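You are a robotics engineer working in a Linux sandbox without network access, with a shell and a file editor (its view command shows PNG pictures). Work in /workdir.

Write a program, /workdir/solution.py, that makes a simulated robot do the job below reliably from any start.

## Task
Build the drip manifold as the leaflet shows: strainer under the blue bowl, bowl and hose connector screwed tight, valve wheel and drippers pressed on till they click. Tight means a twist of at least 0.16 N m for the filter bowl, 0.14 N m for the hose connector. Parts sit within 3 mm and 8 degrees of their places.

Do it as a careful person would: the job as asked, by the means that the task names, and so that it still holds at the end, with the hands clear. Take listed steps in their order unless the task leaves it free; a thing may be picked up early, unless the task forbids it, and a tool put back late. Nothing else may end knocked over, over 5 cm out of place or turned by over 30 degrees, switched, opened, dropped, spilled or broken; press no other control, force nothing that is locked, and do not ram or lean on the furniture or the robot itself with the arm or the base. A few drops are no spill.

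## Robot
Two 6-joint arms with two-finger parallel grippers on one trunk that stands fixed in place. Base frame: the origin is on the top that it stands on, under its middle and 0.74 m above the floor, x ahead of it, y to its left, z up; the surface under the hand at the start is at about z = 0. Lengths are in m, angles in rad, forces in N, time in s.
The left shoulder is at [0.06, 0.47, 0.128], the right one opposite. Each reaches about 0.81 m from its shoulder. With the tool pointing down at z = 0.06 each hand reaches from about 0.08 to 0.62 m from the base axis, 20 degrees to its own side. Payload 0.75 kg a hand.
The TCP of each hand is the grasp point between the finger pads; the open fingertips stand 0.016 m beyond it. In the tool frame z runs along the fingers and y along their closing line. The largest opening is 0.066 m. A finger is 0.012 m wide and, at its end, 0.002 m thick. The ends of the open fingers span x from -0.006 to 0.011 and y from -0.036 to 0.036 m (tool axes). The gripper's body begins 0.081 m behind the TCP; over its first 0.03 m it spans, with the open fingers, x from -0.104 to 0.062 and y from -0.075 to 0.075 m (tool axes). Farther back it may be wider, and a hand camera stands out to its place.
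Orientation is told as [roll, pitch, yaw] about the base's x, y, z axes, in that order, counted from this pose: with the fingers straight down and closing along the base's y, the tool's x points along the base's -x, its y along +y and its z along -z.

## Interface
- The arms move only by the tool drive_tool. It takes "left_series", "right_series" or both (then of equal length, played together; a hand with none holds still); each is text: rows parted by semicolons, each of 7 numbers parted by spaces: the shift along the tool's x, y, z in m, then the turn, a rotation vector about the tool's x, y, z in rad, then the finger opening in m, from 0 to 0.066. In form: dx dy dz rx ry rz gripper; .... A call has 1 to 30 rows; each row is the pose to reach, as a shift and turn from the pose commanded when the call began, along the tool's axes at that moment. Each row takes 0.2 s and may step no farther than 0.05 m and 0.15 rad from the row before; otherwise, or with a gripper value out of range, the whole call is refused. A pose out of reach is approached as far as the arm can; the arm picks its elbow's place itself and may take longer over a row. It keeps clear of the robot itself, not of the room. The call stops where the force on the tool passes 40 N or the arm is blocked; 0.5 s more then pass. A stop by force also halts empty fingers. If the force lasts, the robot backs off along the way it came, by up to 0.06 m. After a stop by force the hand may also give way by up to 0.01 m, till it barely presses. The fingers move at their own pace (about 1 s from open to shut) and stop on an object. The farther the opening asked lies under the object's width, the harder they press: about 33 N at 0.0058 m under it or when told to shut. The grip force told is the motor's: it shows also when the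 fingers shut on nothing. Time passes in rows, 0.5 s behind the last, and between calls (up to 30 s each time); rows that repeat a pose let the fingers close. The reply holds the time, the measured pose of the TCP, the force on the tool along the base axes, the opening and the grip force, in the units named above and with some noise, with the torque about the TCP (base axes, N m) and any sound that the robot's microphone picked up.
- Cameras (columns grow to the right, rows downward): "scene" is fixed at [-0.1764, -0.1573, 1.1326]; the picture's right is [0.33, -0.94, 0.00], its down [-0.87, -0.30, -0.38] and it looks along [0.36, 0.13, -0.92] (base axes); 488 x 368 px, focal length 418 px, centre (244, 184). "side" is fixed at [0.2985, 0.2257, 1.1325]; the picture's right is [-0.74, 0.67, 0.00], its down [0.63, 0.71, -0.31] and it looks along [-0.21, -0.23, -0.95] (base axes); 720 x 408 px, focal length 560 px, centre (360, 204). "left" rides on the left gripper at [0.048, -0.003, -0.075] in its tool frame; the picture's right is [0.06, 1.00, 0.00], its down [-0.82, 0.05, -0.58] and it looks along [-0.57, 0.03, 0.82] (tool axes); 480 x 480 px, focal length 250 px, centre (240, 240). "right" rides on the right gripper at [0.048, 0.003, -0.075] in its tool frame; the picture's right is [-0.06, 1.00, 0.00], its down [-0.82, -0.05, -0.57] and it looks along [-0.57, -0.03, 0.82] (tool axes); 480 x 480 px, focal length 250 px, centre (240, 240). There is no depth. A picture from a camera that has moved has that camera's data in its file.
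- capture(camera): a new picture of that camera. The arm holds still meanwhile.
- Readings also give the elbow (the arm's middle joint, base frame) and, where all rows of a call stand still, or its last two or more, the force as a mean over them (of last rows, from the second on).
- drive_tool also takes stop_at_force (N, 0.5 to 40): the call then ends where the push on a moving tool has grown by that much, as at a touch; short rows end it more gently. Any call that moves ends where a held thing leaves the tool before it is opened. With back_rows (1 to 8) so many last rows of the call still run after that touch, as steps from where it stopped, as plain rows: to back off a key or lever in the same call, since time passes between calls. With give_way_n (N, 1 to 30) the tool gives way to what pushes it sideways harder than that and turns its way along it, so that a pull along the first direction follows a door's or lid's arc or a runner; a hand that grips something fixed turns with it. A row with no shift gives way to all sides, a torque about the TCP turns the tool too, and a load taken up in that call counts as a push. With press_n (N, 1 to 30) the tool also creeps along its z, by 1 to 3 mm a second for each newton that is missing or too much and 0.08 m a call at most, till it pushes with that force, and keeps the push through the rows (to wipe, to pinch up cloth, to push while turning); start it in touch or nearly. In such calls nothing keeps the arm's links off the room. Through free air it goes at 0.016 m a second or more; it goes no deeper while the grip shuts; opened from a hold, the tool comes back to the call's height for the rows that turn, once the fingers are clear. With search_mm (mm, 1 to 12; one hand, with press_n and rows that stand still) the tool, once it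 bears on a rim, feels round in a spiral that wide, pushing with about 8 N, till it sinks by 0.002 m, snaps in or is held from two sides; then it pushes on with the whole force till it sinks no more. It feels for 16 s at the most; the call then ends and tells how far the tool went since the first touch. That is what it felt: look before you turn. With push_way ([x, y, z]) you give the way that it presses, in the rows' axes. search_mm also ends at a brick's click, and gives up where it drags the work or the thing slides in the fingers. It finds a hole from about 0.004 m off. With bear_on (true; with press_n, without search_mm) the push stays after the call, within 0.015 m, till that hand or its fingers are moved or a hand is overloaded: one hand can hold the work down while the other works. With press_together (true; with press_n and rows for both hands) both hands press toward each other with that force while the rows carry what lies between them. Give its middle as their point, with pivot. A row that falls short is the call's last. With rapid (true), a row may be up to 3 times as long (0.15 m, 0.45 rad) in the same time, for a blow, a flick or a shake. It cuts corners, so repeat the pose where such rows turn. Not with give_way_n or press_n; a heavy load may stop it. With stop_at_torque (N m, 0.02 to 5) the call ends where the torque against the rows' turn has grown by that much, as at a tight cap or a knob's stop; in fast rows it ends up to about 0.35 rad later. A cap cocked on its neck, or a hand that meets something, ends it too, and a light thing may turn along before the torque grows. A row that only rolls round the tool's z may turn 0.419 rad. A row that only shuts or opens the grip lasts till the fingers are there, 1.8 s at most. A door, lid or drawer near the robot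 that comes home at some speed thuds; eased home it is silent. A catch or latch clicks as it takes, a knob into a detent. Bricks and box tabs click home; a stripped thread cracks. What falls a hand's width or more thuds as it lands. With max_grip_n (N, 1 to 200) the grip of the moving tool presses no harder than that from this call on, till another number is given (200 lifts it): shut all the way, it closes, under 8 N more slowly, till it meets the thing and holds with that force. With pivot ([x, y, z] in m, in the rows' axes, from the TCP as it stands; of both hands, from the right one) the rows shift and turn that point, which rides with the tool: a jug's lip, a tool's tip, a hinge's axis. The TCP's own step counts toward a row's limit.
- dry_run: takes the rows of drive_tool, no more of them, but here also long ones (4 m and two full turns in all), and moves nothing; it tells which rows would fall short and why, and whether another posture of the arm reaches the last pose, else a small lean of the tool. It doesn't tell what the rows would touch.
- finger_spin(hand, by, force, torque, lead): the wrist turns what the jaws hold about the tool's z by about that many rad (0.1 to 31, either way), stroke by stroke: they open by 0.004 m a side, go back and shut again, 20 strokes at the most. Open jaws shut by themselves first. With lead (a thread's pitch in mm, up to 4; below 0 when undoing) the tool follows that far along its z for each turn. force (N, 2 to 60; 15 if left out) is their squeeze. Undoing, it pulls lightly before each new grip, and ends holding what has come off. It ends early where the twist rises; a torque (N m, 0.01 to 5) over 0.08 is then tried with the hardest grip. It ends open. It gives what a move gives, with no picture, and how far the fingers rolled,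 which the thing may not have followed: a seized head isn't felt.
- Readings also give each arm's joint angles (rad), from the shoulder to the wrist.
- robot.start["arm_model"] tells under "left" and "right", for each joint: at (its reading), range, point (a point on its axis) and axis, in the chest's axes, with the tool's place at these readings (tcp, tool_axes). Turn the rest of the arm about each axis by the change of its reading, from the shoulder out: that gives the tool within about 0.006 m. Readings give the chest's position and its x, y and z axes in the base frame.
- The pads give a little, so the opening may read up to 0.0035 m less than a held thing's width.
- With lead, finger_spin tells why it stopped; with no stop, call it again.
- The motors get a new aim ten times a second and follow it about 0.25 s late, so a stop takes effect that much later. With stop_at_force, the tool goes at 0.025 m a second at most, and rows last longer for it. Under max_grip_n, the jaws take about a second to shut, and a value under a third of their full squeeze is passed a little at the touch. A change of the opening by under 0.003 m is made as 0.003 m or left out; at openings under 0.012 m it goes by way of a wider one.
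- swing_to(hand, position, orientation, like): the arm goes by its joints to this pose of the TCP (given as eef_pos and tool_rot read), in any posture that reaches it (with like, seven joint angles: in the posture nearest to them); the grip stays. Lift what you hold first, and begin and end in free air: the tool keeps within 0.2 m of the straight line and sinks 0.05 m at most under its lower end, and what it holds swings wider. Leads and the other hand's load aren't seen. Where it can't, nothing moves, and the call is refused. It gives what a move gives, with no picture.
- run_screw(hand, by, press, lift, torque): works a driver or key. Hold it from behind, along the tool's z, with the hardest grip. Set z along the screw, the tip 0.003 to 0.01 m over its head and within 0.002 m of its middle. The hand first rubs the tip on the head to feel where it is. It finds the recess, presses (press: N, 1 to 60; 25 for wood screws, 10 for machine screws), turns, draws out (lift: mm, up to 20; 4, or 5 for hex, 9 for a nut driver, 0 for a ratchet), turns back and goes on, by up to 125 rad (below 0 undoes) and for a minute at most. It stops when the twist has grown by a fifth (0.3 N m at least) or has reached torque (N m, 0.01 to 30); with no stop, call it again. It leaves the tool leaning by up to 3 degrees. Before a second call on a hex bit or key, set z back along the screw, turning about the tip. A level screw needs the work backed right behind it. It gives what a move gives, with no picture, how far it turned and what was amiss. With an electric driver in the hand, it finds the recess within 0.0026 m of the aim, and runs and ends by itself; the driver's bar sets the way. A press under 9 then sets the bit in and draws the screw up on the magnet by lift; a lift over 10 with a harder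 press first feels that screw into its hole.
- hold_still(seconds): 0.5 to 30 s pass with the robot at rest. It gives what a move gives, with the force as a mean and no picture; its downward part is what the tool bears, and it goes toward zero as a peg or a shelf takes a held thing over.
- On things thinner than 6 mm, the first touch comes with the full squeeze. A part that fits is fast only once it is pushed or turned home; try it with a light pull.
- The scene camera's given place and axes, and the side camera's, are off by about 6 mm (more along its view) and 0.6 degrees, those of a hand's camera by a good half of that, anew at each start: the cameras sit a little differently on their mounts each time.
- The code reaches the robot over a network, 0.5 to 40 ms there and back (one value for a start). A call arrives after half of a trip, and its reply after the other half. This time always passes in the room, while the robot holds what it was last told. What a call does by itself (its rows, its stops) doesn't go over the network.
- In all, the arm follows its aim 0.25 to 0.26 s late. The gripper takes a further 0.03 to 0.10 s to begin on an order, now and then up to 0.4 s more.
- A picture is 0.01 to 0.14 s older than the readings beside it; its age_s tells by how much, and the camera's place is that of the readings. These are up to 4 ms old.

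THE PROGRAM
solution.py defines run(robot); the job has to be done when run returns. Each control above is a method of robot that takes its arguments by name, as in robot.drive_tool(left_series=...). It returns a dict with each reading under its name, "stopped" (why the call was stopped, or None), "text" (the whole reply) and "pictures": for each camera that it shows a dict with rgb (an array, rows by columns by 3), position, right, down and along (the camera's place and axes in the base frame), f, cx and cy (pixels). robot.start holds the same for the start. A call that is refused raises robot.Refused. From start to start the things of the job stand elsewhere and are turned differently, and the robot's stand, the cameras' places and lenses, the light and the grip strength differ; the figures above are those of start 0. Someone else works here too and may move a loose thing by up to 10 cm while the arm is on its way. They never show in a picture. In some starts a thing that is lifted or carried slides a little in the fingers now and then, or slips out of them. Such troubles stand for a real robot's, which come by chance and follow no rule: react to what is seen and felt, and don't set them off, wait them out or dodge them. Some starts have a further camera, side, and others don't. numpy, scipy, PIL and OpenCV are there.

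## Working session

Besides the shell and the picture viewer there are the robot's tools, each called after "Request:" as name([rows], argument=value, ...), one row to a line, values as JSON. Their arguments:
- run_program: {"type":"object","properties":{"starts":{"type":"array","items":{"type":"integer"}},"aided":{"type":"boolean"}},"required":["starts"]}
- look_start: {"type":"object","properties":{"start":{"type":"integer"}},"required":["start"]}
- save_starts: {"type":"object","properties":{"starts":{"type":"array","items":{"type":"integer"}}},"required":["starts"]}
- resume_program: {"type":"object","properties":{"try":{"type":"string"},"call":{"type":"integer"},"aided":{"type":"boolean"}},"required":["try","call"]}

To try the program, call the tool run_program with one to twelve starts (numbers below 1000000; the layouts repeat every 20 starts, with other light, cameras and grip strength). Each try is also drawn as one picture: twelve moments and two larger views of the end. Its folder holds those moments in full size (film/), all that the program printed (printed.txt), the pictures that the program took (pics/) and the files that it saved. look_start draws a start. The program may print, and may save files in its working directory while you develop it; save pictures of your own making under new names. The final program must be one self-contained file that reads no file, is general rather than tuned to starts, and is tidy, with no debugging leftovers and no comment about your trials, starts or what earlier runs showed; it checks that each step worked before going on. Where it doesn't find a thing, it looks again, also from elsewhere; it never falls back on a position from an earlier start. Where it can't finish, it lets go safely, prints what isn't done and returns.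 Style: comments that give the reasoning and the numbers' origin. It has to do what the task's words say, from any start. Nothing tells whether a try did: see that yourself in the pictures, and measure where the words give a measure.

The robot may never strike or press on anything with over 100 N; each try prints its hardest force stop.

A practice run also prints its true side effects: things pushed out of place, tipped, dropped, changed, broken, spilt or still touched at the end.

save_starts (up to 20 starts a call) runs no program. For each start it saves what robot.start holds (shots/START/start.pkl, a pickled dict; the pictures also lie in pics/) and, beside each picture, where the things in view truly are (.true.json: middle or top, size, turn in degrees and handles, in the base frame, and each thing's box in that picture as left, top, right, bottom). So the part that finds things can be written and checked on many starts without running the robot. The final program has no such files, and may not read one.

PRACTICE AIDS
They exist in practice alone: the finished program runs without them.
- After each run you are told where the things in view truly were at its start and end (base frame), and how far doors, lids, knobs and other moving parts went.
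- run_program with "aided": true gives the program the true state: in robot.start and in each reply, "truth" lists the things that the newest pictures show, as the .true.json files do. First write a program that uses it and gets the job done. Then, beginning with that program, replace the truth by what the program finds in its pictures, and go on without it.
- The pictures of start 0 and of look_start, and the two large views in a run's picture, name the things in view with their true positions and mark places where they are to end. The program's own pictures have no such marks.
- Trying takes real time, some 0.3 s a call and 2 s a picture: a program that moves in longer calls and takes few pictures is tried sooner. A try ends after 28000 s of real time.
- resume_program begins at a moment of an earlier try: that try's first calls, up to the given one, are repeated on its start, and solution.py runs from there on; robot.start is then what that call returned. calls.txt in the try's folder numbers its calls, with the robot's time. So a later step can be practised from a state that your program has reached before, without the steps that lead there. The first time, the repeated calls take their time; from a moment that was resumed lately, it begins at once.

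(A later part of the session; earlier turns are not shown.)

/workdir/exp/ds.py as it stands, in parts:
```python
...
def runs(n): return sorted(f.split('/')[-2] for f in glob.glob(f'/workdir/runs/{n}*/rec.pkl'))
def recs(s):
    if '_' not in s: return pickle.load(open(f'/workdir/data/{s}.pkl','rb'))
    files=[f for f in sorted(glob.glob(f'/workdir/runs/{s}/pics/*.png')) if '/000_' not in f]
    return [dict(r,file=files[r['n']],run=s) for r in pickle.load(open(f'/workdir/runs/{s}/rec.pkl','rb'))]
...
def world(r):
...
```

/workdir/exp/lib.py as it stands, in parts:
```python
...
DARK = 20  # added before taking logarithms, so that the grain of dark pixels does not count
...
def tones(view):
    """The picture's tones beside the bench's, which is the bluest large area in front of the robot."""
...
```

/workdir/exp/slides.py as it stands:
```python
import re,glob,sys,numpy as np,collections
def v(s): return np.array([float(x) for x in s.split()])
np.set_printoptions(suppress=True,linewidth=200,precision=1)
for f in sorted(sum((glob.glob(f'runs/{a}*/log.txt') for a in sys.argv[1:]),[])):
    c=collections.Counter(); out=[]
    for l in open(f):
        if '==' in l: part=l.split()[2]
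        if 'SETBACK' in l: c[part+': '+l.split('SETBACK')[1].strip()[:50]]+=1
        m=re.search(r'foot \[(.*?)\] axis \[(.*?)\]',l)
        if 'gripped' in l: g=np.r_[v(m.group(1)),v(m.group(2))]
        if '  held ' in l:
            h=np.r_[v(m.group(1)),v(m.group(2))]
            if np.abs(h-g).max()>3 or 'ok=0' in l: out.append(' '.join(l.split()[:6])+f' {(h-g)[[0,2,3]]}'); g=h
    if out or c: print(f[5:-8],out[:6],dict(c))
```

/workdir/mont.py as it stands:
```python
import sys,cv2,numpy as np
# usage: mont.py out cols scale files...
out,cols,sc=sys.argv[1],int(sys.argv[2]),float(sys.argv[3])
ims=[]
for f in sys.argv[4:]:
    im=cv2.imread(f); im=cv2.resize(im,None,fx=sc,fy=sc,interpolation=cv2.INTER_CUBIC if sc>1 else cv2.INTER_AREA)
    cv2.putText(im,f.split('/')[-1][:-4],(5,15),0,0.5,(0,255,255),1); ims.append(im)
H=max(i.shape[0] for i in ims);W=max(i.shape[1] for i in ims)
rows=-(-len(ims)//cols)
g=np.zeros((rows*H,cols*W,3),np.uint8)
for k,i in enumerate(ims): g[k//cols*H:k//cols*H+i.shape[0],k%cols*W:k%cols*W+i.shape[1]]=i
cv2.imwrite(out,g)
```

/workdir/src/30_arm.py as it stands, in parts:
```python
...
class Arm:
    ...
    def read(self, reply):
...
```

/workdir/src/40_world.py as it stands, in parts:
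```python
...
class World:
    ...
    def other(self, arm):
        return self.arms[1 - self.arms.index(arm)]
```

Request:
run_program(starts=[430,433,434,435,436,437,438,439,440,441,442,444], aided=true)

```text
start 430: the program ran to its end; ended at 930 s after 652 calls; force stops 0; side effects: none; picture: runs/020_start430/film.png
truly, at the start (base frame, m): drip manifold middle [0.175, 0.139, 0.04], turned 89.0 degrees; strainer middle [0.101, -0.251, 0.037], turned -92.0 degrees; filter bowl middle [0.099, -0.326, 0.041], turned -92.0 degrees; hose connector middle [0.104, -0.176, 0.03], turned -92.0 degrees; valve wheel middle [0.187, -0.139, 0.018], turned -92.0 degrees; red dripper middle [0.18, -0.344, 0.022], turned -92.0 degrees; green dripper middle [0.184, -0.244, 0.022], turned -92.0 degrees; green dripper middle [0.185, -0.194, 0.022], turned -92.0 degrees; red dripper middle [0.182, -0.294, 0.022], turned -92.0 degrees; fittings board middle [0.144, -0.237, 0.005], turned 88.0 degrees
truly, at the end (base frame, m): drip manifold middle [0.175, 0.139, 0.04], turned 89.0 degrees; strainer middle [0.173, 0.048, 0.096], turned 25.0 degrees; filter bowl middle [0.173, 0.049, 0.1], turned -84.0 degrees; hose connector middle [0.171, -0.016, 0.089], turned -99.0 degrees; valve wheel middle [0.174, 0.117, 0.077], turned -158.0 degrees; red dripper middle [0.178, 0.292, 0.077], turned -109.0 degrees; green dripper middle [0.176, 0.212, 0.077], turned -128.0 degrees; green dripper middle [0.177, 0.252, 0.077], turned -128.0 degrees; red dripper middle [0.175, 0.172, 0.077], turned -124.0 degrees; fittings board middle [0.144, -0.237, 0.005], turned 88.0 degrees
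The manifold is built.
calls 636 real 1522 setbacks 3

start 433: the program ran to its end; ended at 902 s after 648 calls; force stops 0; side effects: none; picture: runs/020_start433/film.png
truly, at the start (base frame, m): drip manifold middle [0.187, -0.156, 0.04], turned -93.0 degrees; strainer middle [0.187, 0.231, 0.037], turned 84.0 degrees; filter bowl middle [0.196, 0.306, 0.041], turned 84.0 degrees; hose connector middle [0.179, 0.157, 0.03], turned 84.0 degrees; valve wheel middle [0.093, 0.126, 0.018], turned 84.0 degrees; red dripper middle [0.116, 0.33, 0.022], turned 84.0 degrees; green dripper middle [0.105, 0.231, 0.022], turned 84.0 degrees; green dripper middle [0.099, 0.181, 0.022], turned 84.0 degrees; red dripper middle [0.11, 0.28, 0.022], turned 84.0 degrees; scrap tray middle [0.211, -0.705, 0.013], turned -95.0 degrees; fittings board middle [0.144, 0.221, 0.005], turned -96.0 degrees; manifold leaflet middle [0.472, -0.052, 0.133], turned -81.0 degrees
truly, at the end (base frame, m): drip manifold middle [0.187, -0.155, 0.04], turned -93.0 degrees; strainer middle [0.191, -0.065, 0.096], turned 50.0 degrees; filter bowl middle [0.192, -0.065, 0.1], turned 19.0 degrees; hose connector middle [0.195, 0.0, 0.089], turned 84.0 degrees; valve wheel middle [0.188, -0.133, 0.077], turned 63.0 degrees; red dripper middle [0.185, -0.188, 0.077], turned 154.0 degrees; green dripper middle [0.183, -0.228, 0.077], turned 36.0 degrees; green dripper middle [0.181, -0.268, 0.077], turned 20.0 degrees; red dripper middle [0.178, -0.308, 0.077], turned 13.0 degrees; fittings board middle [0.144, 0.221, 0.005], turned -96.0 degrees; manifold leaflet middle [0.472, -0.052, 0.133], turned -81.0 degrees
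The manifold is built.
calls 635 real 1444 setbacks 1

start 434: the program ran to its end; ended at 889 s after 661 calls; force stops 0; side effects: none; picture: runs/020_start434/film.png
truly, at the start (base frame, m): drip manifold middle [0.141, -0.132, 0.04], turned -87.0 degrees; strainer middle [0.221, 0.233, 0.037], turned 82.0 degrees; filter bowl middle [0.231, 0.307, 0.041], turned 82.0 degrees; hose connector middle [0.211, 0.159, 0.03], turned 82.0 degrees; valve wheel middle [0.124, 0.13, 0.018], turned 82.0 degrees; red dripper middle [0.151, 0.333, 0.022], turned 82.0 degrees; green dripper middle [0.138, 0.234, 0.022], turned 82.0 degrees; green dripper middle [0.131, 0.185, 0.022], turned 82.0 degrees; red dripper middle [0.145, 0.284, 0.022], turned 82.0 degrees; scrap tray middle [0.19, -0.698, 0.013], turned -96.0 degrees; fittings board middle [0.177, 0.224, 0.005], turned -98.0 degrees
truly, at the end (base frame, m): drip manifold middle [0.141, -0.132, 0.04], turned -87.0 degrees; strainer middle [0.136, -0.042, 0.096], turned 56.0 degrees; filter bowl middle [0.136, -0.042, 0.1], turned 51.0 degrees; hose connector middle [0.133, 0.023, 0.089], turned 60.0 degrees; valve wheel middle [0.139, -0.11, 0.077], turned 102.0 degrees; red dripper middle [0.148, -0.285, 0.077], turned 10.0 degrees; green dripper middle [0.144, -0.205, 0.077], turned 113.0 degrees; green dripper middle [0.146, -0.245, 0.077], turned 99.0 degrees; red dripper middle [0.142, -0.165, 0.077], turned 86.0 degrees; fittings board middle [0.177, 0.224, 0.005], turned -98.0 degrees; manifold leaflet middle [0.453, -0.021, 0.133], turned -111.0 degrees
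The manifold is built.
calls 649 real 1460 setbacks 1

start 435: the program ran to its end; ended at 926 s after 644 calls; force stops 0; side effects: none; picture: runs/020_start435/film.png
truly, at the start (base frame, m): drip manifold middle [0.16, -0.146, 0.04], turned -82.0 degrees; strainer middle [0.174, 0.24, 0.037], turned 88.0 degrees; filter bowl middle [0.176, 0.315, 0.041], turned 88.0 degrees; hose connector middle [0.172, 0.165, 0.03], turned 88.0 degrees; valve wheel middle [0.089, 0.128, 0.018], turned 88.0 degrees; red dripper middle [0.094, 0.333, 0.022], turned 88.0 degrees; green dripper middle [0.092, 0.233, 0.022], turned 88.0 degrees; green dripper middle [0.09, 0.183, 0.022], turned 88.0 degrees; red dripper middle [0.093, 0.283, 0.022], turned 88.0 degrees; scrap tray middle [0.246, -0.694, 0.013], turned -92.0 degrees; fittings board middle [0.131, 0.227, 0.005], turned -92.0 degrees; manifold leaflet middle [0.373, 0.027, 0.133], turned -94.0 degrees
truly, at the end (base frame, m): drip manifold middle [0.16, -0.146, 0.04], turned -82.0 degrees; strainer middle [0.148, -0.057, 0.096], turned 67.0 degrees; filter bowl middle [0.148, -0.056, 0.1], turned 134.0 degrees; hose connector middle [0.139, 0.008, 0.089], turned 91.0 degrees; valve wheel middle [0.157, -0.124, 0.077], turned 59.0 degrees; red dripper middle [0.164, -0.178, 0.077], turned 112.0 degrees; green dripper middle [0.17, -0.218, 0.077], turned 51.0 degrees; green dripper middle [0.175, -0.258, 0.077], turned 44.0 degrees; red dripper middle [0.18, -0.297, 0.077], turned -158.0 degrees; fittings board middle [0.131, 0.227, 0.005], turned -92.0 degrees; manifold leaflet middle [0.373, 0.027, 0.133], turned -94.0 degrees; scrap tray middle [0.246, -0.694, 0.013], turned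 -92.0 degrees
truly, parts that move: slit tray blank front left corner tab turns from 90 (shut) to 0 (open) degrees: 0 at the start, 0 to 0 on the way, 0 at the end; slit tray blank front side wall turns from 90 (shut) to 0 (open) degrees: 0 at the start, 0 to 0 on the way, 0 at the end
The manifold is built.
calls 630 real 1516 setbacks 0

start 436: the program ran to its end; ended at 921 s after 641 calls; force stops 0; side effects: none; picture: runs/020_start436/film.png
truly, at the start (base frame, m): drip manifold middle [0.145, 0.169, 0.04], turned 86.0 degrees; strainer middle [0.062, -0.209, 0.037], turned -96.0 degrees; filter bowl middle [0.054, -0.283, 0.041], turned -96.0 degrees; hose connector middle [0.069, -0.134, 0.03], turned -96.0 degrees; valve wheel middle [0.155, -0.102, 0.018], turned -96.0 degrees; red dripper middle [0.135, -0.306, 0.022], turned -96.0 degrees; green dripper middle [0.145, -0.207, 0.022], turned -96.0 degrees; green dripper middle [0.15, -0.157, 0.022], turned -96.0 degrees; red dripper middle [0.14, -0.257, 0.022], turned -96.0 degrees; fittings board middle [0.105, -0.198, 0.005], turned 84.0 degrees
truly, at the end (base frame, m): drip manifold middle [0.145, 0.169, 0.04], turned 86.0 degrees; strainer middle [0.138, 0.079, 0.096], turned -131.0 degrees; filter bowl middle [0.138, 0.079, 0.1], turned -109.0 degrees; hose connector middle [0.134, 0.014, 0.089], turned -121.0 degrees; valve wheel middle [0.143, 0.147, 0.077], turned -100.0 degrees; red dripper middle [0.148, 0.202, 0.077], turned -100.0 degrees; green dripper middle [0.151, 0.241, 0.077], turned -84.0 degrees; green dripper middle [0.153, 0.281, 0.077], turned -85.0 degrees; red dripper middle [0.156, 0.321, 0.077], turned -68.0 degrees; fittings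 board middle [0.105, -0.198, 0.005], turned 84.0 degrees
The manifold is built.
calls 626 real 1476 setbacks 1

start 437: the program ran to its end; ended at 944 s after 692 calls; force stops 0; side effects: none; picture: runs/020_start437/film.png
truly, at the start (base frame, m): drip manifold middle [0.152, -0.148, 0.04], turned -93.0 degrees; strainer middle [0.175, 0.248, 0.037], turned 90.0 degrees; filter bowl middle [0.175, 0.323, 0.041], turned 90.0 degrees; hose connector middle [0.174, 0.173, 0.03], turned 90.0 degrees; valve wheel middle [0.092, 0.133, 0.018], turned 90.0 degrees; red dripper middle [0.094, 0.338, 0.022], turned 90.0 degrees; green dripper middle [0.093, 0.238, 0.022], turned 90.0 degrees; green dripper middle [0.092, 0.188, 0.022], turned 90.0 degrees; red dripper middle [0.093, 0.288, 0.022], turned 90.0 degrees; scrap tray middle [0.266, -0.685, 0.013], turned -90.0 degrees; manifold leaflet middle [0.382, -0.088, 0.133], turned -87.0 degrees; fittings board middle [0.133, 0.233, 0.005], turned -90.0 degrees
truly, at the end (base frame, m): drip manifold middle [0.151, -0.148, 0.04], turned -93.0 degrees; strainer middle [0.157, -0.058, 0.096], turned 56.0 degrees; filter bowl middle [0.156, -0.058, 0.1], turned 106.0 degrees; hose connector middle [0.16, 0.007, 0.089], turned 92.0 degrees; valve wheel middle [0.153, -0.126, 0.077], turned 71.0 degrees; red dripper middle [0.143, -0.3, 0.077], turned 40.0 degrees; green dripper middle [0.145, -0.26, 0.077], turned 66.0 degrees; green dripper middle [0.147, -0.22, 0.077], turned 71.0 degrees; red dripper middle [0.15, -0.181, 0.077], turned 71.0 degrees; fittings board middle [0.133, 0.233, 0.005], turned -90.0 degrees; manifold leaflet middle [0.382, -0.088, 0.133], turned -87.0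 degrees; scrap tray middle [0.266, -0.685, 0.013], turned -90.0 degrees
The manifold is built.
calls 678 real 1494 setbacks 1

start 438: the program ran to its end; ended at 946 s after 684 calls; force stops 0; side effects: none; picture: runs/020_start438/film.png
truly, at the start (base frame, m): drip manifold middle [0.135, -0.166, 0.04], turned -98.0 degrees; strainer middle [0.132, 0.221, 0.037], turned 86.0 degrees; filter bowl middle [0.137, 0.296, 0.041], turned 86.0 degrees; hose connector middle [0.126, 0.146, 0.03], turned 86.0 degrees; valve wheel middle [0.042, 0.112, 0.018], turned 86.0 degrees; red dripper middle [0.056, 0.316, 0.022], turned 86.0 degrees; green dripper middle [0.049, 0.217, 0.022], turned 86.0 degrees; green dripper middle [0.046, 0.167, 0.022], turned 86.0 degrees; red dripper middle [0.052, 0.267, 0.022], turned 86.0 degrees; manifold leaflet middle [0.413, 0.073, 0.133], turned -101.0 degrees; fittings board middle [0.089, 0.209, 0.005], turned -94.0 degrees; scrap tray middle [0.166, -0.715, 0.013], turned -94.0 degrees
truly, at the end (base frame, m): drip manifold middle [0.134, -0.166, 0.04], turned -98.0 degrees; strainer middle [0.146, -0.077, 0.096], turned 94.0 degrees; filter bowl middle [0.147, -0.077, 0.1], turned 86.0 degrees; hose connector middle [0.156, -0.012, 0.089], turned 79.0 degrees; valve wheel middle [0.137, -0.144, 0.077], turned 48.0 degrees; red dripper middle [0.129, -0.198, 0.077], turned 56.0 degrees; green dripper middle [0.124, -0.238, 0.077], turned 62.0 degrees; green dripper middle [0.118, -0.278, 0.077], turned 62.0 degrees; red dripper middle [0.113, -0.317, 0.077], turned 49.0 degrees; manifold leaflet middle [0.413, 0.073, 0.133], turned -101.0 degrees; fittings board middle [0.089, 0.209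, 0.005], turned -94.0 degrees
truly, parts that move: slit tray blank front left corner tab turns from 90 (shut) to 0 (open) degrees: 0 at the start, 0 to 0 on the way, 0 at the end; slit tray blank front side wall turns from 90 (shut) to 0 (open) degrees: 0 at the start, 0 to 0 on the way, 0 at the end; slit tray blank front right corner tab turns from 90 (shut) to 0 (open) degrees: 0 at the start, 0 to 0 on the way, 0 at the end
The manifold is built.
calls 671 real 1529 setbacks 0

start 439: the program ran to its end; ended at 933 s after 673 calls; force stops 0; side effects: none; picture: runs/020_start439/film.png
truly, at the start (base frame, m): drip manifold middle [0.175, -0.15, 0.04], turned -92.0 degrees; strainer middle [0.116, 0.241, 0.037], turned 93.0 degrees; filter bowl middle [0.113, 0.316, 0.041], turned 93.0 degrees; hose connector middle [0.12, 0.166, 0.03], turned 93.0 degrees; valve wheel middle [0.041, 0.122, 0.018], turned 93.0 degrees; red dripper middle [0.03, 0.327, 0.022], turned 93.0 degrees; green dripper middle [0.035, 0.227, 0.022], turned 93.0 degrees; green dripper middle [0.038, 0.177, 0.022], turned 93.0 degrees; red dripper middle [0.033, 0.277, 0.022], turned 93.0 degrees; scrap tray middle [0.263, -0.685, 0.013], turned -87.0 degrees; manifold leaflet middle [0.454, -0.071, 0.133], turned -77.0 degrees; fittings board middle [0.075, 0.224, 0.005], turned -87.0 degrees
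truly, at the end (base frame, m): drip manifold middle [0.174, -0.15, 0.04], turned -92.0 degrees; strainer middle [0.177, -0.06, 0.096], turned 62.0 degrees; filter bowl middle [0.177, -0.06, 0.1], turned 145.0 degrees; hose connector middle [0.18, 0.005, 0.089], turned 91.0 degrees; valve wheel middle [0.175, -0.128, 0.077], turned 61.0 degrees; red dripper middle [0.173, -0.183, 0.077], turned -134.0 degrees; green dripper middle [0.171, -0.222, 0.077], turned 61.0 degrees; green dripper middle [0.17, -0.262, 0.077], turned 45.0 degrees; red dripper middle [0.168, -0.302, 0.077], turned 165.0 degrees; fittings board middle [0.075, 0.224, 0.005], turned -87.0 degrees; manifold leaflet middle [0.454, -0.071, 0.133], turned -77.0 degrees; scrap tray middle [0.263, -0.685, 0.013], turned -87.0 degrees
The manifold is built.
calls 659 real 1513 setbacks 0

start 440: the program ran to its end; ended at 948 s after 701 calls; force stops 0; side effects: none; picture: runs/020_start440/film.png
truly, at the start (base frame, m): drip manifold middle [0.16, -0.173, 0.04], turned -98.0 degrees; strainer middle [0.146, 0.213, 0.037], turned 86.0 degrees; filter bowl middle [0.151, 0.287, 0.041], turned 86.0 degrees; hose connector middle [0.14, 0.138, 0.03], turned 86.0 degrees; valve wheel middle [0.056, 0.104, 0.018], turned 86.0 degrees; red dripper middle [0.071, 0.308, 0.022], turned 86.0 degrees; green dripper middle [0.063, 0.209, 0.022], turned 86.0 degrees; green dripper middle [0.06, 0.159, 0.022], turned 86.0 degrees; red dripper middle [0.067, 0.259, 0.022], turned 86.0 degrees; manifold leaflet middle [0.469, -0.148, 0.133], turned -95.0 degrees; fittings board middle [0.103, 0.201, 0.005], turned -94.0 degrees
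truly, at the end (base frame, m): drip manifold middle [0.159, -0.173, 0.04], turned -98.0 degrees; strainer middle [0.171, -0.085, 0.096], turned 107.0 degrees; filter bowl middle [0.172, -0.084, 0.1], turned -169.0 degrees; hose connector middle [0.18, -0.02, 0.089], turned 81.0 degrees; valve wheel middle [0.162, -0.152, 0.077], turned 48.0 degrees; red dripper middle [0.155, -0.206, 0.077], turned 126.0 degrees; green dripper middle [0.144, -0.285, 0.077], turned 122.0 degrees; green dripper middle [0.149, -0.246, 0.077], turned 124.0 degrees; red dripper middle [0.139, -0.325, 0.077], turned 122.0 degrees; manifold leaflet middle [0.469, -0.148, 0.133], turned -95.0 degrees; fittings board middle [0.103, 0.201, 0.005], turned -94.0 degrees
The manifold is built.
calls 685 real 1523 setbacks 2

start 441: the program ran to its end; ended at 1024 s after 716 calls; force stops 0; side effects: none; picture: runs/020_start441/film.png
truly, at the start (base frame, m): drip manifold middle [0.146, -0.149, 0.04], turned -89.0 degrees; strainer middle [0.095, 0.235, 0.037], turned 89.0 degrees; filter bowl middle [0.097, 0.31, 0.041], turned 89.0 degrees; hose connector middle [0.094, 0.16, 0.03], turned 89.0 degrees; valve wheel middle [0.011, 0.121, 0.018], turned 89.0 degrees; red dripper middle [0.015, 0.326, 0.022], turned 89.0 degrees; green dripper middle [0.013, 0.226, 0.022], turned 89.0 degrees; green dripper middle [0.012, 0.176, 0.022], turned 89.0 degrees; red dripper middle [0.014, 0.276, 0.022], turned 89.0 degrees; manifold leaflet middle [0.342, 0.018, 0.133], turned -88.0 degrees; fittings board middle [0.053, 0.221, 0.005], turned -91.0 degrees
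truly, at the end (base frame, m): drip manifold middle [0.146, -0.149, 0.04], turned -89.0 degrees; strainer middle [0.144, -0.059, 0.096], turned 90.0 degrees; filter bowl middle [0.144, -0.059, 0.1], turned 117.0 degrees; hose connector middle [0.142, 0.006, 0.089], turned 105.0 degrees; valve wheel middle [0.145, -0.127, 0.077], turned 74.0 degrees; red dripper middle [0.147, -0.182, 0.077], turned 150.0 degrees; green dripper middle [0.148, -0.222, 0.077], turned 92.0 degrees; green dripper middle [0.148, -0.262, 0.077], turned 77.0 degrees; red dripper middle [0.149, -0.302, 0.077], turned 135.0 degrees; fittings board middle [0.051, 0.221, 0.005], turned -92.0 degrees; manifold leaflet middle [0.342, 0.018, 0.133], turned -88.0 degrees; scrap tray middle [0.296, -0.681, 0.013], turned -85.0 degrees
The manifold is built.
calls 702 real 1651 setbacks 3

start 442: the program ran to its end; ended at 882 s after 610 calls; force stops 0; side effects: none; picture: runs/020_start442/film.png
truly, at the start (base frame, m): drip manifold middle [0.149, -0.141, 0.04], turned -94.0 degrees; strainer middle [0.1, 0.241, 0.037], turned 91.0 degrees; filter bowl middle [0.099, 0.316, 0.041], turned 91.0 degrees; hose connector middle [0.101, 0.166, 0.03], turned 91.0 degrees; valve wheel middle [0.019, 0.125, 0.018], turned 91.0 degrees; red dripper middle [0.017, 0.33, 0.022], turned 91.0 degrees; green dripper middle [0.018, 0.23, 0.022], turned 91.0 degrees; green dripper middle [0.019, 0.18, 0.022], turned 91.0 degrees; red dripper middle [0.018, 0.28, 0.022], turned 91.0 degrees; scrap tray middle [0.241, -0.685, 0.013], turned -87.0 degrees; manifold leaflet middle [0.406, -0.08, 0.133], turned -105.0 degrees; fittings board middle [0.058, 0.225, 0.005], turned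 -89.0 degrees
truly, at the end (base frame, m): drip manifold middle [0.149, -0.14, 0.04], turned -94.0 degrees; strainer middle [0.155, -0.05, 0.096], turned -32.0 degrees; filter bowl middle [0.155, -0.05, 0.1], turned 96.0 degrees; hose connector middle [0.16, 0.014, 0.089], turned 95.0 degrees; valve wheel middle [0.15, -0.118, 0.077], turned 40.0 degrees; red dripper middle [0.146, -0.173, 0.077], turned -92.0 degrees; green dripper middle [0.14, -0.253, 0.077], turned 146.0 degrees; green dripper middle [0.143, -0.213, 0.077], turned 146.0 degrees; red dripper middle [0.137, -0.293, 0.077], turned 101.0 degrees; manifold leaflet middle [0.406, -0.08, 0.133], turned -105.0 degrees; fittings board middle [0.058, 0.225, 0.005], turned -89.0 degrees; scrap tray middle [0.241, -0.685, 0.013], turned -87.0 degrees
truly, parts that move: slit tray blank front left corner tab turns from 90 (shut) to 0 (open) degrees: 0 at the start, 0 to 0 on the way, 0 at the end; slit tray blank front side wall turns from 90 (shut) to 0 (open) degrees: 0 at the start, 0 to 0 on the way, 0 at the end
The manifold is built.
calls 597 real 1451 setbacks 0

start 444: the program ran to its end; ended at 959 s after 682 calls; force stops 0; side effects: none; picture: runs/020_start444/film.png
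truly, at the start (base frame, m): drip manifold middle [0.174, -0.141, 0.04], turned -90.0 degrees; strainer middle [0.178, 0.248, 0.037], turned 89.0 degrees; filter bowl middle [0.179, 0.323, 0.041], turned 89.0 degrees; hose connector middle [0.177, 0.173, 0.03], turned 89.0 degrees; valve wheel middle [0.094, 0.134, 0.018], turned 89.0 degrees; red dripper middle [0.097, 0.339, 0.022], turned 89.0 degrees; green dripper middle [0.096, 0.239, 0.022], turned 89.0 degrees; green dripper middle [0.095, 0.189, 0.022], turned 89.0 degrees; red dripper middle [0.097, 0.289, 0.022], turned 89.0 degrees; scrap tray middle [0.27, -0.679, 0.013], turned -89.0 degrees; fittings board middle [0.136, 0.234, 0.005], turned -91.0 degrees; manifold leaflet middle [0.395, -0.047, 0.133], turned -88.0 degrees
truly, at the end (base frame, m): drip manifold middle [0.174, -0.141, 0.04], turned -90.0 degrees; strainer middle [0.174, -0.052, 0.096], turned 42.0 degrees; filter bowl middle [0.174, -0.051, 0.1], turned 114.0 degrees; hose connector middle [0.175, 0.014, 0.089], turned 93.0 degrees; valve wheel middle [0.174, -0.119, 0.077], turned 74.0 degrees; red dripper middle [0.174, -0.174, 0.077], turned 58.0 degrees; green dripper middle [0.174, -0.214, 0.077], turned 57.0 degrees; green dripper middle [0.173, -0.254, 0.077], turned 58.0 degrees; red dripper middle [0.173, -0.294, 0.077], turned 58.0 degrees; fittings board middle [0.136, 0.234, 0.005], turned -91.0 degrees; manifold leaflet middle [0.395, -0.047, 0.133], turned -88.0 degrees; scrap tray middle [0.27, -0.679, 0.013], turned -89.0 degrees
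The manifold is built.
calls 668 real 1531 setbacks 0
```

```bash
cd /workdir && cat > exp/summ.py <<'E'
import sys,glob,re
for f in sorted(glob.glob(f'/workdir/runs/{sys.argv[1]}*/log.txt')):
    L=open(f).read().split('\n'); cur=''; sb=[]; tw={}; snaps=0; other=[]
    for l in L:
        if '== ' in l: cur=l.split('== ')[1].split()[0]
        if 'SETBACK' in l: sb.append(f"{l.split()[0]} {cur}: {l.split('SETBACK ')[1][:34]}")
        if 'mean twist' in l: tw.setdefault(cur,[]).append(l.split()[-1][1:4])
        if '!!' in l:
            if 'snap' in l: snaps+=1
            else: other.append(l.strip()[:70])
    print(f.split('/')[-2][9:],'snaps',snaps,{k:' '.join(v[-3:]) for k,v in tw.items()},'dry',sum(' dry ' in l and 'another' not in l for l in L),sb[:8],len(sb) if len(sb)>8 else '',other[:4])
E
python3 exp/summ.py 020; python3 exp/slides.py 020 | cut -d'{' -f1 | cut -c1-250
```

```text
430 snaps 5 {'filter': '.21 .23 .29', 'hose': '.17 .19 .24'} dry 2 ['387 valve: it does not lie as it seemed', '529 red: it does not lie as it seemed', '584 red: it is not where it was']  []
433 snaps 5 {'filter': '.14 .22 .26', 'hose': '.22 .24 .27'} dry 0 ['500 red: it does not lie as it seemed']  []
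434 snaps 5 {'filter': '.19 .23 .26', 'hose': '.15 .12 .18'} dry 0 ['329 valve: it is not where it was']  []
435 snaps 5 {'filter': '.23 .22 .28', 'hose': '.26'} dry 0 []  []
436 snaps 5 {'filter': '.22 .24 .29', 'hose': '.21 .18 .27'} dry 0 ['434 green: it has missed its seat']  []
437 snaps 5 {'filter': '.29', 'hose': '.20 .21 .26'} dry 0 ['593 red: it has missed its seat']  []
438 snaps 5 {'filter': '.29', 'hose': '.20 .19 .29'} dry 0 []  []
439 snaps 5 {'filter': '.24 .25 .27', 'hose': '.21 .16 .26'} dry 0 []  []
440 snaps 5 {'filter': '.25 .24 .28', 'hose': '.22 .20 .25'} dry 0 ['485 green: it has missed its seat', '626 red: it does not lie as it seemed']  []
441 snaps 5 {'filter': '.19 .23 .28', 'hose': '.07 .06 .36'} dry 0 ['98 filter: it does not lie as it seemed', '400 valve: it is not to be seen between the f', '418 valve: it is not to be seen between the f']  []
442 snaps 5 {'filter': '.19 .23 .28', 'hose': '.18 .23'} dry 0 []  []
444 snaps 5 {'filter': '.20 .24 .28', 'hose': '.20 .22 .24'} dry 0 []  []
020_start430 [] 
020_start433 ['426 held green ok=1 39 0.97 [ 0.6  0.9 -3.3]'] 
020_start434 [] 
020_start436 [] 
020_start437 ['468 held green ok=1 34 0.92 [-1.1 -0.8  6.2]'] 
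020_start440 ['643 held red ok=1 35 1.00 [-1.1 -0.2  6.7]'] 
020_start441 ['400 held white ok=0 73 1.00 [0. 0. 0.]', '418 held white ok=0 66 1.00 [0. 0. 0.]'] 
020_start442 ['65 held blue ok=1 64 0.86 [ 0.9  3.8 -2.8]', '430 held green ok=1 44 1.00 [-1.   0.   6.1]', '493 held red ok=1 33 1.00 [-2.1  2.4  3.2]'] 
020_start444 ['504 held green ok=1 42 1.00 [-1.1 -0.8  7. ]'] 
```

```bash
cd /workdir && n=$(grep -n "mean twist" runs/020_start434/log.txt | tail -1 | cut -d: -f1); sed -n "$((n-32)),$((n+8))p" runs/020_start434/log.txt | grep -v "look\|gripped" | sed 's/foot \[[^]]* \([-0-9. ]*\)\] axis \[[^]]*\]/z \1/' | cut -c1-120; for x in 430:387 430:529 430:584 433:500 440:626 441:98 434:329; do s=${x%:*}; c=${x#*:}; echo "-- $x"; grep "^ *$c " runs/020_start$s/log.txt | grep -v "look\|SETBACK" | cut -c1-170 | head -4; done
```

```text
 282   push 4 z 0.7 F [0.3 0.6 5. ] tw 0.01 roll 0.378 lag -9 w 32.3
 283   push 4 z 0.6 F [-0.9  0.   5.2] tw 0.05 roll 0.127 lag -6 w 32.3
 284   push 4 z 0.7 F [ 1.4 -8.1  2.9] tw 0.05 roll -0.120 lag -8 w 32.3
 285   push 4 z 0.6 F [ 1.8 -6.7  1.4] tw 0.06 roll -0.370 lag -6 w 32.3
 286   push 4 z 0.2 F [ 1.9 -7.  -2.2] tw 0.04 roll -0.618 lag -7 w 32.3
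 287   jaws 47 -> 47.2 0.0
 289   seated orange ok=1 107 0.95 z 0.1 [([0.133, 0.023, 0.09], 0, 159.0, [0.069, 0.111])]
 290   jaws 0 -> 32.7 33.4
 291   push 4 z 0.1 F [-0.5  1.4  4.2] tw 0.04 roll 0.372 lag -4 w 32.7
 292   push 4 z  F [ 1.7 -7.1  4.1] tw 0.04 roll 0.133 lag -13 w 32.7
 293   push 4 z -0.1 F [ 1.1 -8.4  4.1] tw 0.05 roll -0.117 lag -12 w 32.7
 294   push 4 z -0.1 F [ 1.5 -4.7  3.5] tw 0.05 roll -0.364 lag -14 w 32.7
 295   push 4 z -0.1 F [ 0.9 -7.2  2.9] tw -0.00 roll -0.616 lag -12 w 32.7
 296   jaws 47 -> 46.9 0.1
 298   seated orange ok=1 114 0.98 z  [([0.133, 0.023, 0.089], 0, 98.0, [0.068, 0.11])]
 299   jaws 0 -> 32.7 33.0
 300   push 4 z -0.1 F [-0.9  3.2  1. ] tw 0.05 roll 0.375 lag -12 w 32.7
 301   push 4 z -0.1 F [-0.4  1.4  2.3] tw 0.10 roll 0.127 lag -14 w 32.7
 302   push 4 z -0.1 F [ 0.7 -1.2  3.6] tw 0.27 roll -0.118 lag -18 w 32.7
 305   mean twist 0.213
 306   push 4 z -0.2 F [ 0.7 -1.1  3.7] tw 0.27 roll -0.164 lag -22 w 32.7
 309   mean twist 0.235
 310   push 4 z -0.4 F [0.1 5.3 6.8] tw 0.19 roll -0.222 lag -14 w 32.7
 313   mean twist 0.159
 314   push 4 z -0.4 F [ 0.7 -4.5  4.8] tw 0.19 roll -0.269 lag -17 w 32.3
 317   mean twist 0.127
 318   push 4 z -0.4 F [-0.9  5.5  5.1] tw 0.23 roll -0.312 lag -24 w 32.3
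 321   mean twist 0.189
 322   jaws 47 -> 47.2 0.0
 323 == hose connector started
 324   go l [133.4  23.9 158.9] yaw -75 lean 0
 325   seated orange ok=1 84 0.95 z -0.7 [([0.133, 0.023, 0.089], 0, 60.0, [0.068, 0.11])]
 325 == valve wheel loose
 326   go l [280.1 360.1 299.7] yaw -35 lean -0
 328   go r [123.7 127.1  72.3] yaw 60 lean -17
-- 430:387
 387   resting white ok=0 0 0.00 foot [271.9   5.8  -0. ] axis [0. 0.] 
 387   find white 0.07 foot [274.7  63.4  -0. ] axis [0. 0.] up 1.00 [([0.277, 0.068, 0.009], 0, -134.0, [0.0, 0.018])]
-- 430:529
 529   resting red ok=1 47 0.77 foot [ 180.9 -295.     8.9] axis [0. 0.] 
 529   find red 0.07 foot [ 178.4 -345.     9. ] axis [0. 0.] up 1.00 [([0.18, -0.344, 0.022], 0, -92.0, [0.009, 0.034]), ([0.182, -0.294, 0.022], 0, -92.0, [0.009, 0.034
-- 430:584
 584   resting red ok=0 0 0.00 foot [ 178.1 -345.5    8.8] axis [0. 0.] 
 584   find red 0.07 None 
 584   find red 9 None 
-- 433:500
 500   resting red ok=0 0 0.00 foot [119.5 277.3   8.8] axis [0. 0.] 
 500   find red 0.07 foot [169.2 303.1   9. ] axis [0. 0.] up 1.00 [([0.116, 0.33, 0.022], 0, 84.0, [0.009, 0.034]), ([0.16, 0.306, 0.022], 0, 92.0, [0.009, 0.034])]
-- 440:626
 626   resting red ok=0 0 0.00 foot [ 67.6 309.5   9. ] axis [0. 0.] 
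 626   find red 0.07 foot [ 53.1 256.6   9. ] axis [0. 0.] up 1.00 [([0.055, 0.252, 0.022], 0, 88.0, [0.009, 0.034]), ([0.139, -0.325, 0.077], 0, 122.0, [0.064, 0.089])]
-- 441:98
  98   resting blue ok=0 6 0.05 foot [165.3  93.9  -0.1] axis [0. 0.] 
  98   find blue 0.07 foot [174.3 156.4  -0.1] axis [0. 0.] up 1.00 [([0.172, 0.155, 0.032], 0, 104.0, [0.0, 0.064])]
-- 434:329
 329   resting white ok=0 18 0.15 foot [124.2 129.7   8.9] axis [0. 0.] 
 329   find white 0.07 None 
 329   find white 9 None 
```

```bash
cd /workdir && n=$(grep -n "mean twist" runs/020_start441/log.txt | tail -1 | cut -d: -f1); sed -n "$((n-14)),$((n+5))p" runs/020_start441/log.txt | grep -v "look\|gripped" | sed 's/foot \[[^]]* \([-0-9. ]*\)\] axis \[[^]]*\]/z \1/' | cut -c1-120; sed -n '/^ 39[0-9] /p;/^ 400 /p' runs/020_start441/log.txt | cut -c1-200; python3 mont.py view/a.png 3 0.45 runs/020_start441/d0400.jpg runs/020_start434/d0329.jpg runs/020_start430/d0529.jpg
```

```text
 346   push 4 z -0.4 F [ 2.9 -8.3  2.8] tw 0.05 roll -0.175 lag -3 w 32.1
 347   push 4 z -0.5 F [ 1.4 -8.1 -0.4] tw 0.10 roll -0.424 lag -2 w 32.1
 348   push 4 z -0.4 F [ 2.5 -8.9 -0.1] tw 0.12 roll -0.673 lag -3 w 32.1
 351   mean twist 0.084
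 352   jaws 47 -> 47.3 0.0
 354   seated orange ok=1 99 0.88 z -0.1 [([0.142, 0.006, 0.089], 0, 129.0, [0.068, 0.11])]
 355   jaws 0 -> 32.8 33.6
 356   push 4 z -0.1 F [-0.7  2.7  3.5] tw 0.13 roll 0.326 lag -10 w 32.8
 359   mean twist 0.078
 360   push 4 z -0.6 F [ 0.7 -2.9  9.7] tw 0.12 roll 0.083 lag -15 w 32.6
 363   mean twist 0.064
 364   push 4 z -0.7 F [ 0.  -8.3  4.2] tw 0.42 roll -0.155 lag -27 w 32.1
 367   mean twist 0.366
 368   jaws 47 -> 47.1 0.1
 369 == hose connector started
 370   go l [143.4   5.9 157.2] yaw -75 lean -0
 371   seated orange ok=1 76 0.90 z -0.9 [([0.142, 0.006, 0.089], 0, 105.0, [0.068, 0.11])]
 390  look r loc=1 [(165, 0.92), (51, 0.98)] bias [-0.   0.2 -0.1] man [ 146.8 -148.4] -88.6 t=632
 390   held white ok=1 71 0.99 foot [ 3.2  0.  23.4] axis [-8.8 -0. ] | seat foot [ 0.3 -0.5 78.5] axis [ 0.1 -0.3] [([0.145, -0.127, 0.156], 0, 30.0, [0.147, 0.165])]
 392  look r loc=1 [(113, 0.87), (14, 1.0)] bias [-0.1  0.2  0.1] man [ 147.  -148.5] -88.6 t=634
 392   held white ok=1 67 1.00 foot [ 3.2  0.  23.4] axis [-8.8 -0. ] | seat foot [-1.2 -0.7 23.9] axis [ 0.2 -0.3] [([0.144, -0.126, 0.102], 1, 30.0, [0.092, 0.111])]
 399   hover 0.16
 400  look r loc=1 [(128, 0.92), (0, 0.0)] bias [0.1 0.1 0.2] man [ 146.9 -148.5] -88.6 t=641
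 400   held white ok=0 73 1.00 foot [ 3.2  0.  23.8] axis [-8.8 -0. ] | seat foot [-0.4  0.3 11. ] axis [ 0.6 -0.2] [([0.145, -0.127, 0.089], 1, 30.0, [0.08, 0.099])]
 400   ** SETBACK it is not to be seen between the fingers
```

View /workdir/view/a.png

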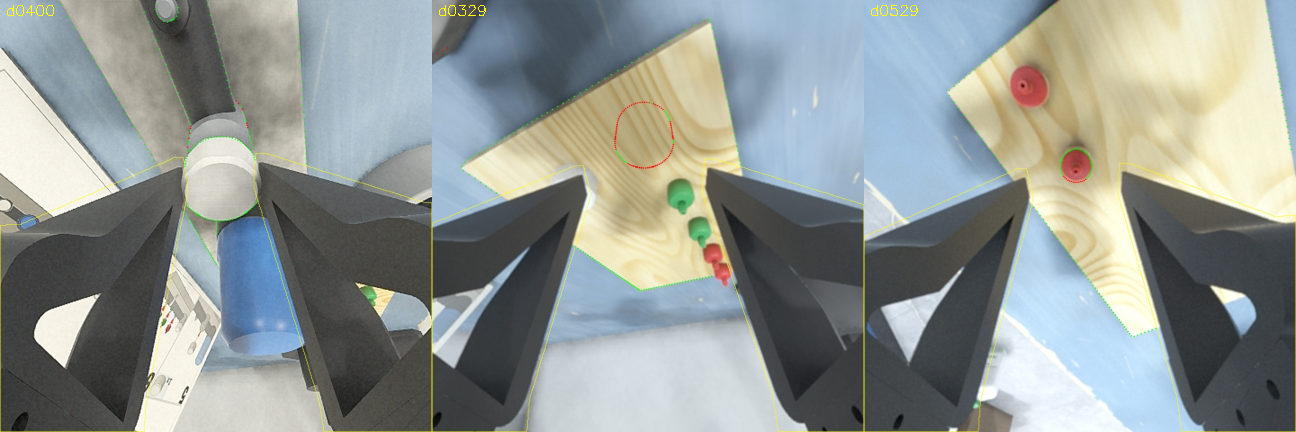

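```bash
cd /workdir && cat src/[0-9]*.py exp/dbg.py > exp/lib.py && grep -n "class View" -A32 src/20_vision.py | head -50; cd exp && export OMP_NUM_THREADS=1 OPENBLAS_NUM_THREADS=1 && cat > g8.py <<'E'
from ds import *
def bench(view):
    red, green, blue = np.log(view.smooth + DARK).transpose(2, 0, 1)
    tone = np.dstack([blue - red, green - (red + blue) / 2, (red + green + blue) / 3])
    return (tone-tones(view))[0,0]
for s in [runs('020')[i] for i in (0,2,9)]:
    B={'left':[],'right':[]}
    for r in recs(s):
        w,a,v=world(r); b=bench(v); B[r['side']].append(b)
        if r['i'] in (390,392,400) and '441' in s: print(r['i'],b*100)
    for k,b in B.items(): print(s,k,len(b),*(np.percentile(b,[0,10,50,90,100],axis=0).T*100).round().astype(int))
E
timeout 500 python3 g8.py
```

```text
8:class View:
9-    """A picture and the pose of its camera (x right, y down, z along the view)."""
10-
11-    def __init__(self, picture):
12-        self.rgb = picture["rgb"]
13-        self.focal = picture["f"]
14-        self.centre = np.array([picture["cx"], picture["cy"]]) - 0.5  # pixels count from their middles
15-        axes = np.stack([picture["right"], picture["down"], picture["along"]], 1)
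16-        self.pose = frame(picture["position"], Rotation.from_matrix(axes).as_matrix())
17-        self.smooth = cv2.GaussianBlur(self.rgb.astype(np.float32), (0, 0), 0.6)
18-        self.hidden = np.zeros(self.rgb.shape[:2], np.uint8)
19-        self.located = False  # whether its pose has been corrected by the things that it shows
20-        self.slope_cache, self.tones, self.masks = {}, None, {}  # worked out when first needed
21-
22-    def local(self, points):
23-        return (points - self.pose[:3, 3]) @ self.pose[:3, :3]
24-
25-    def pixels(self, points):
26-        p = self.local(points)
27-        return self.centre + self.focal * p[..., :2] / np.maximum(p[..., 2:], 1e-3)
28-
29-    def rays(self, pixels):
30-        flat = (pixels - self.centre) / self.focal
31-        return unit(np.concatenate([flat, np.ones_like(flat[..., :1])], -1) @ self.pose[:3, :3].T)
32-
33-    def on_level(self, pixels, height):
34-        rays = self.rays(pixels)
35-        return self.pose[:3, 3] + rays * (height - self.pose[2, 3]) / np.minimum(rays[..., 2:], -1e-3)
36-
37-    def shows(self, points, border=4):
38-        uv = self.pixels(points)
39-        size = np.array(self.rgb.shape[1::-1])
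40-        inside = (self.local(points)[..., 2] > 0.02) & ((uv > border) & (uv < size - 1 - border)).all(-1)
020_start430 left 33 [34 35 36 42 42] [1 2 2 2 2] [473 488 518 527 528]
020_start430 right 80 [35 37 40 43 45] [2 2 3 3 3] [481 502 526 533 541]
020_start434 left 71 [28 28 30 32 34] [0 1 1 1 1] [489 508 523 532 537]
020_start434 right 35 [35 36 36 38 38] [2 2 2 2 2] [504 509 514 520 523]
390 [ 22.9   3.2 512.7]
392 [ 24.8   2.6 498.8]
400 [ 34.8  -1.4 496.3]
020_start441 left 54 [19 20 23 40 43] [-2 -2  3  3  3] [445 455 497 518 526]
020_start441 right 62 [20 21 22 24 43] [-2  3  3  3  3] [482 499 512 517 524]
```

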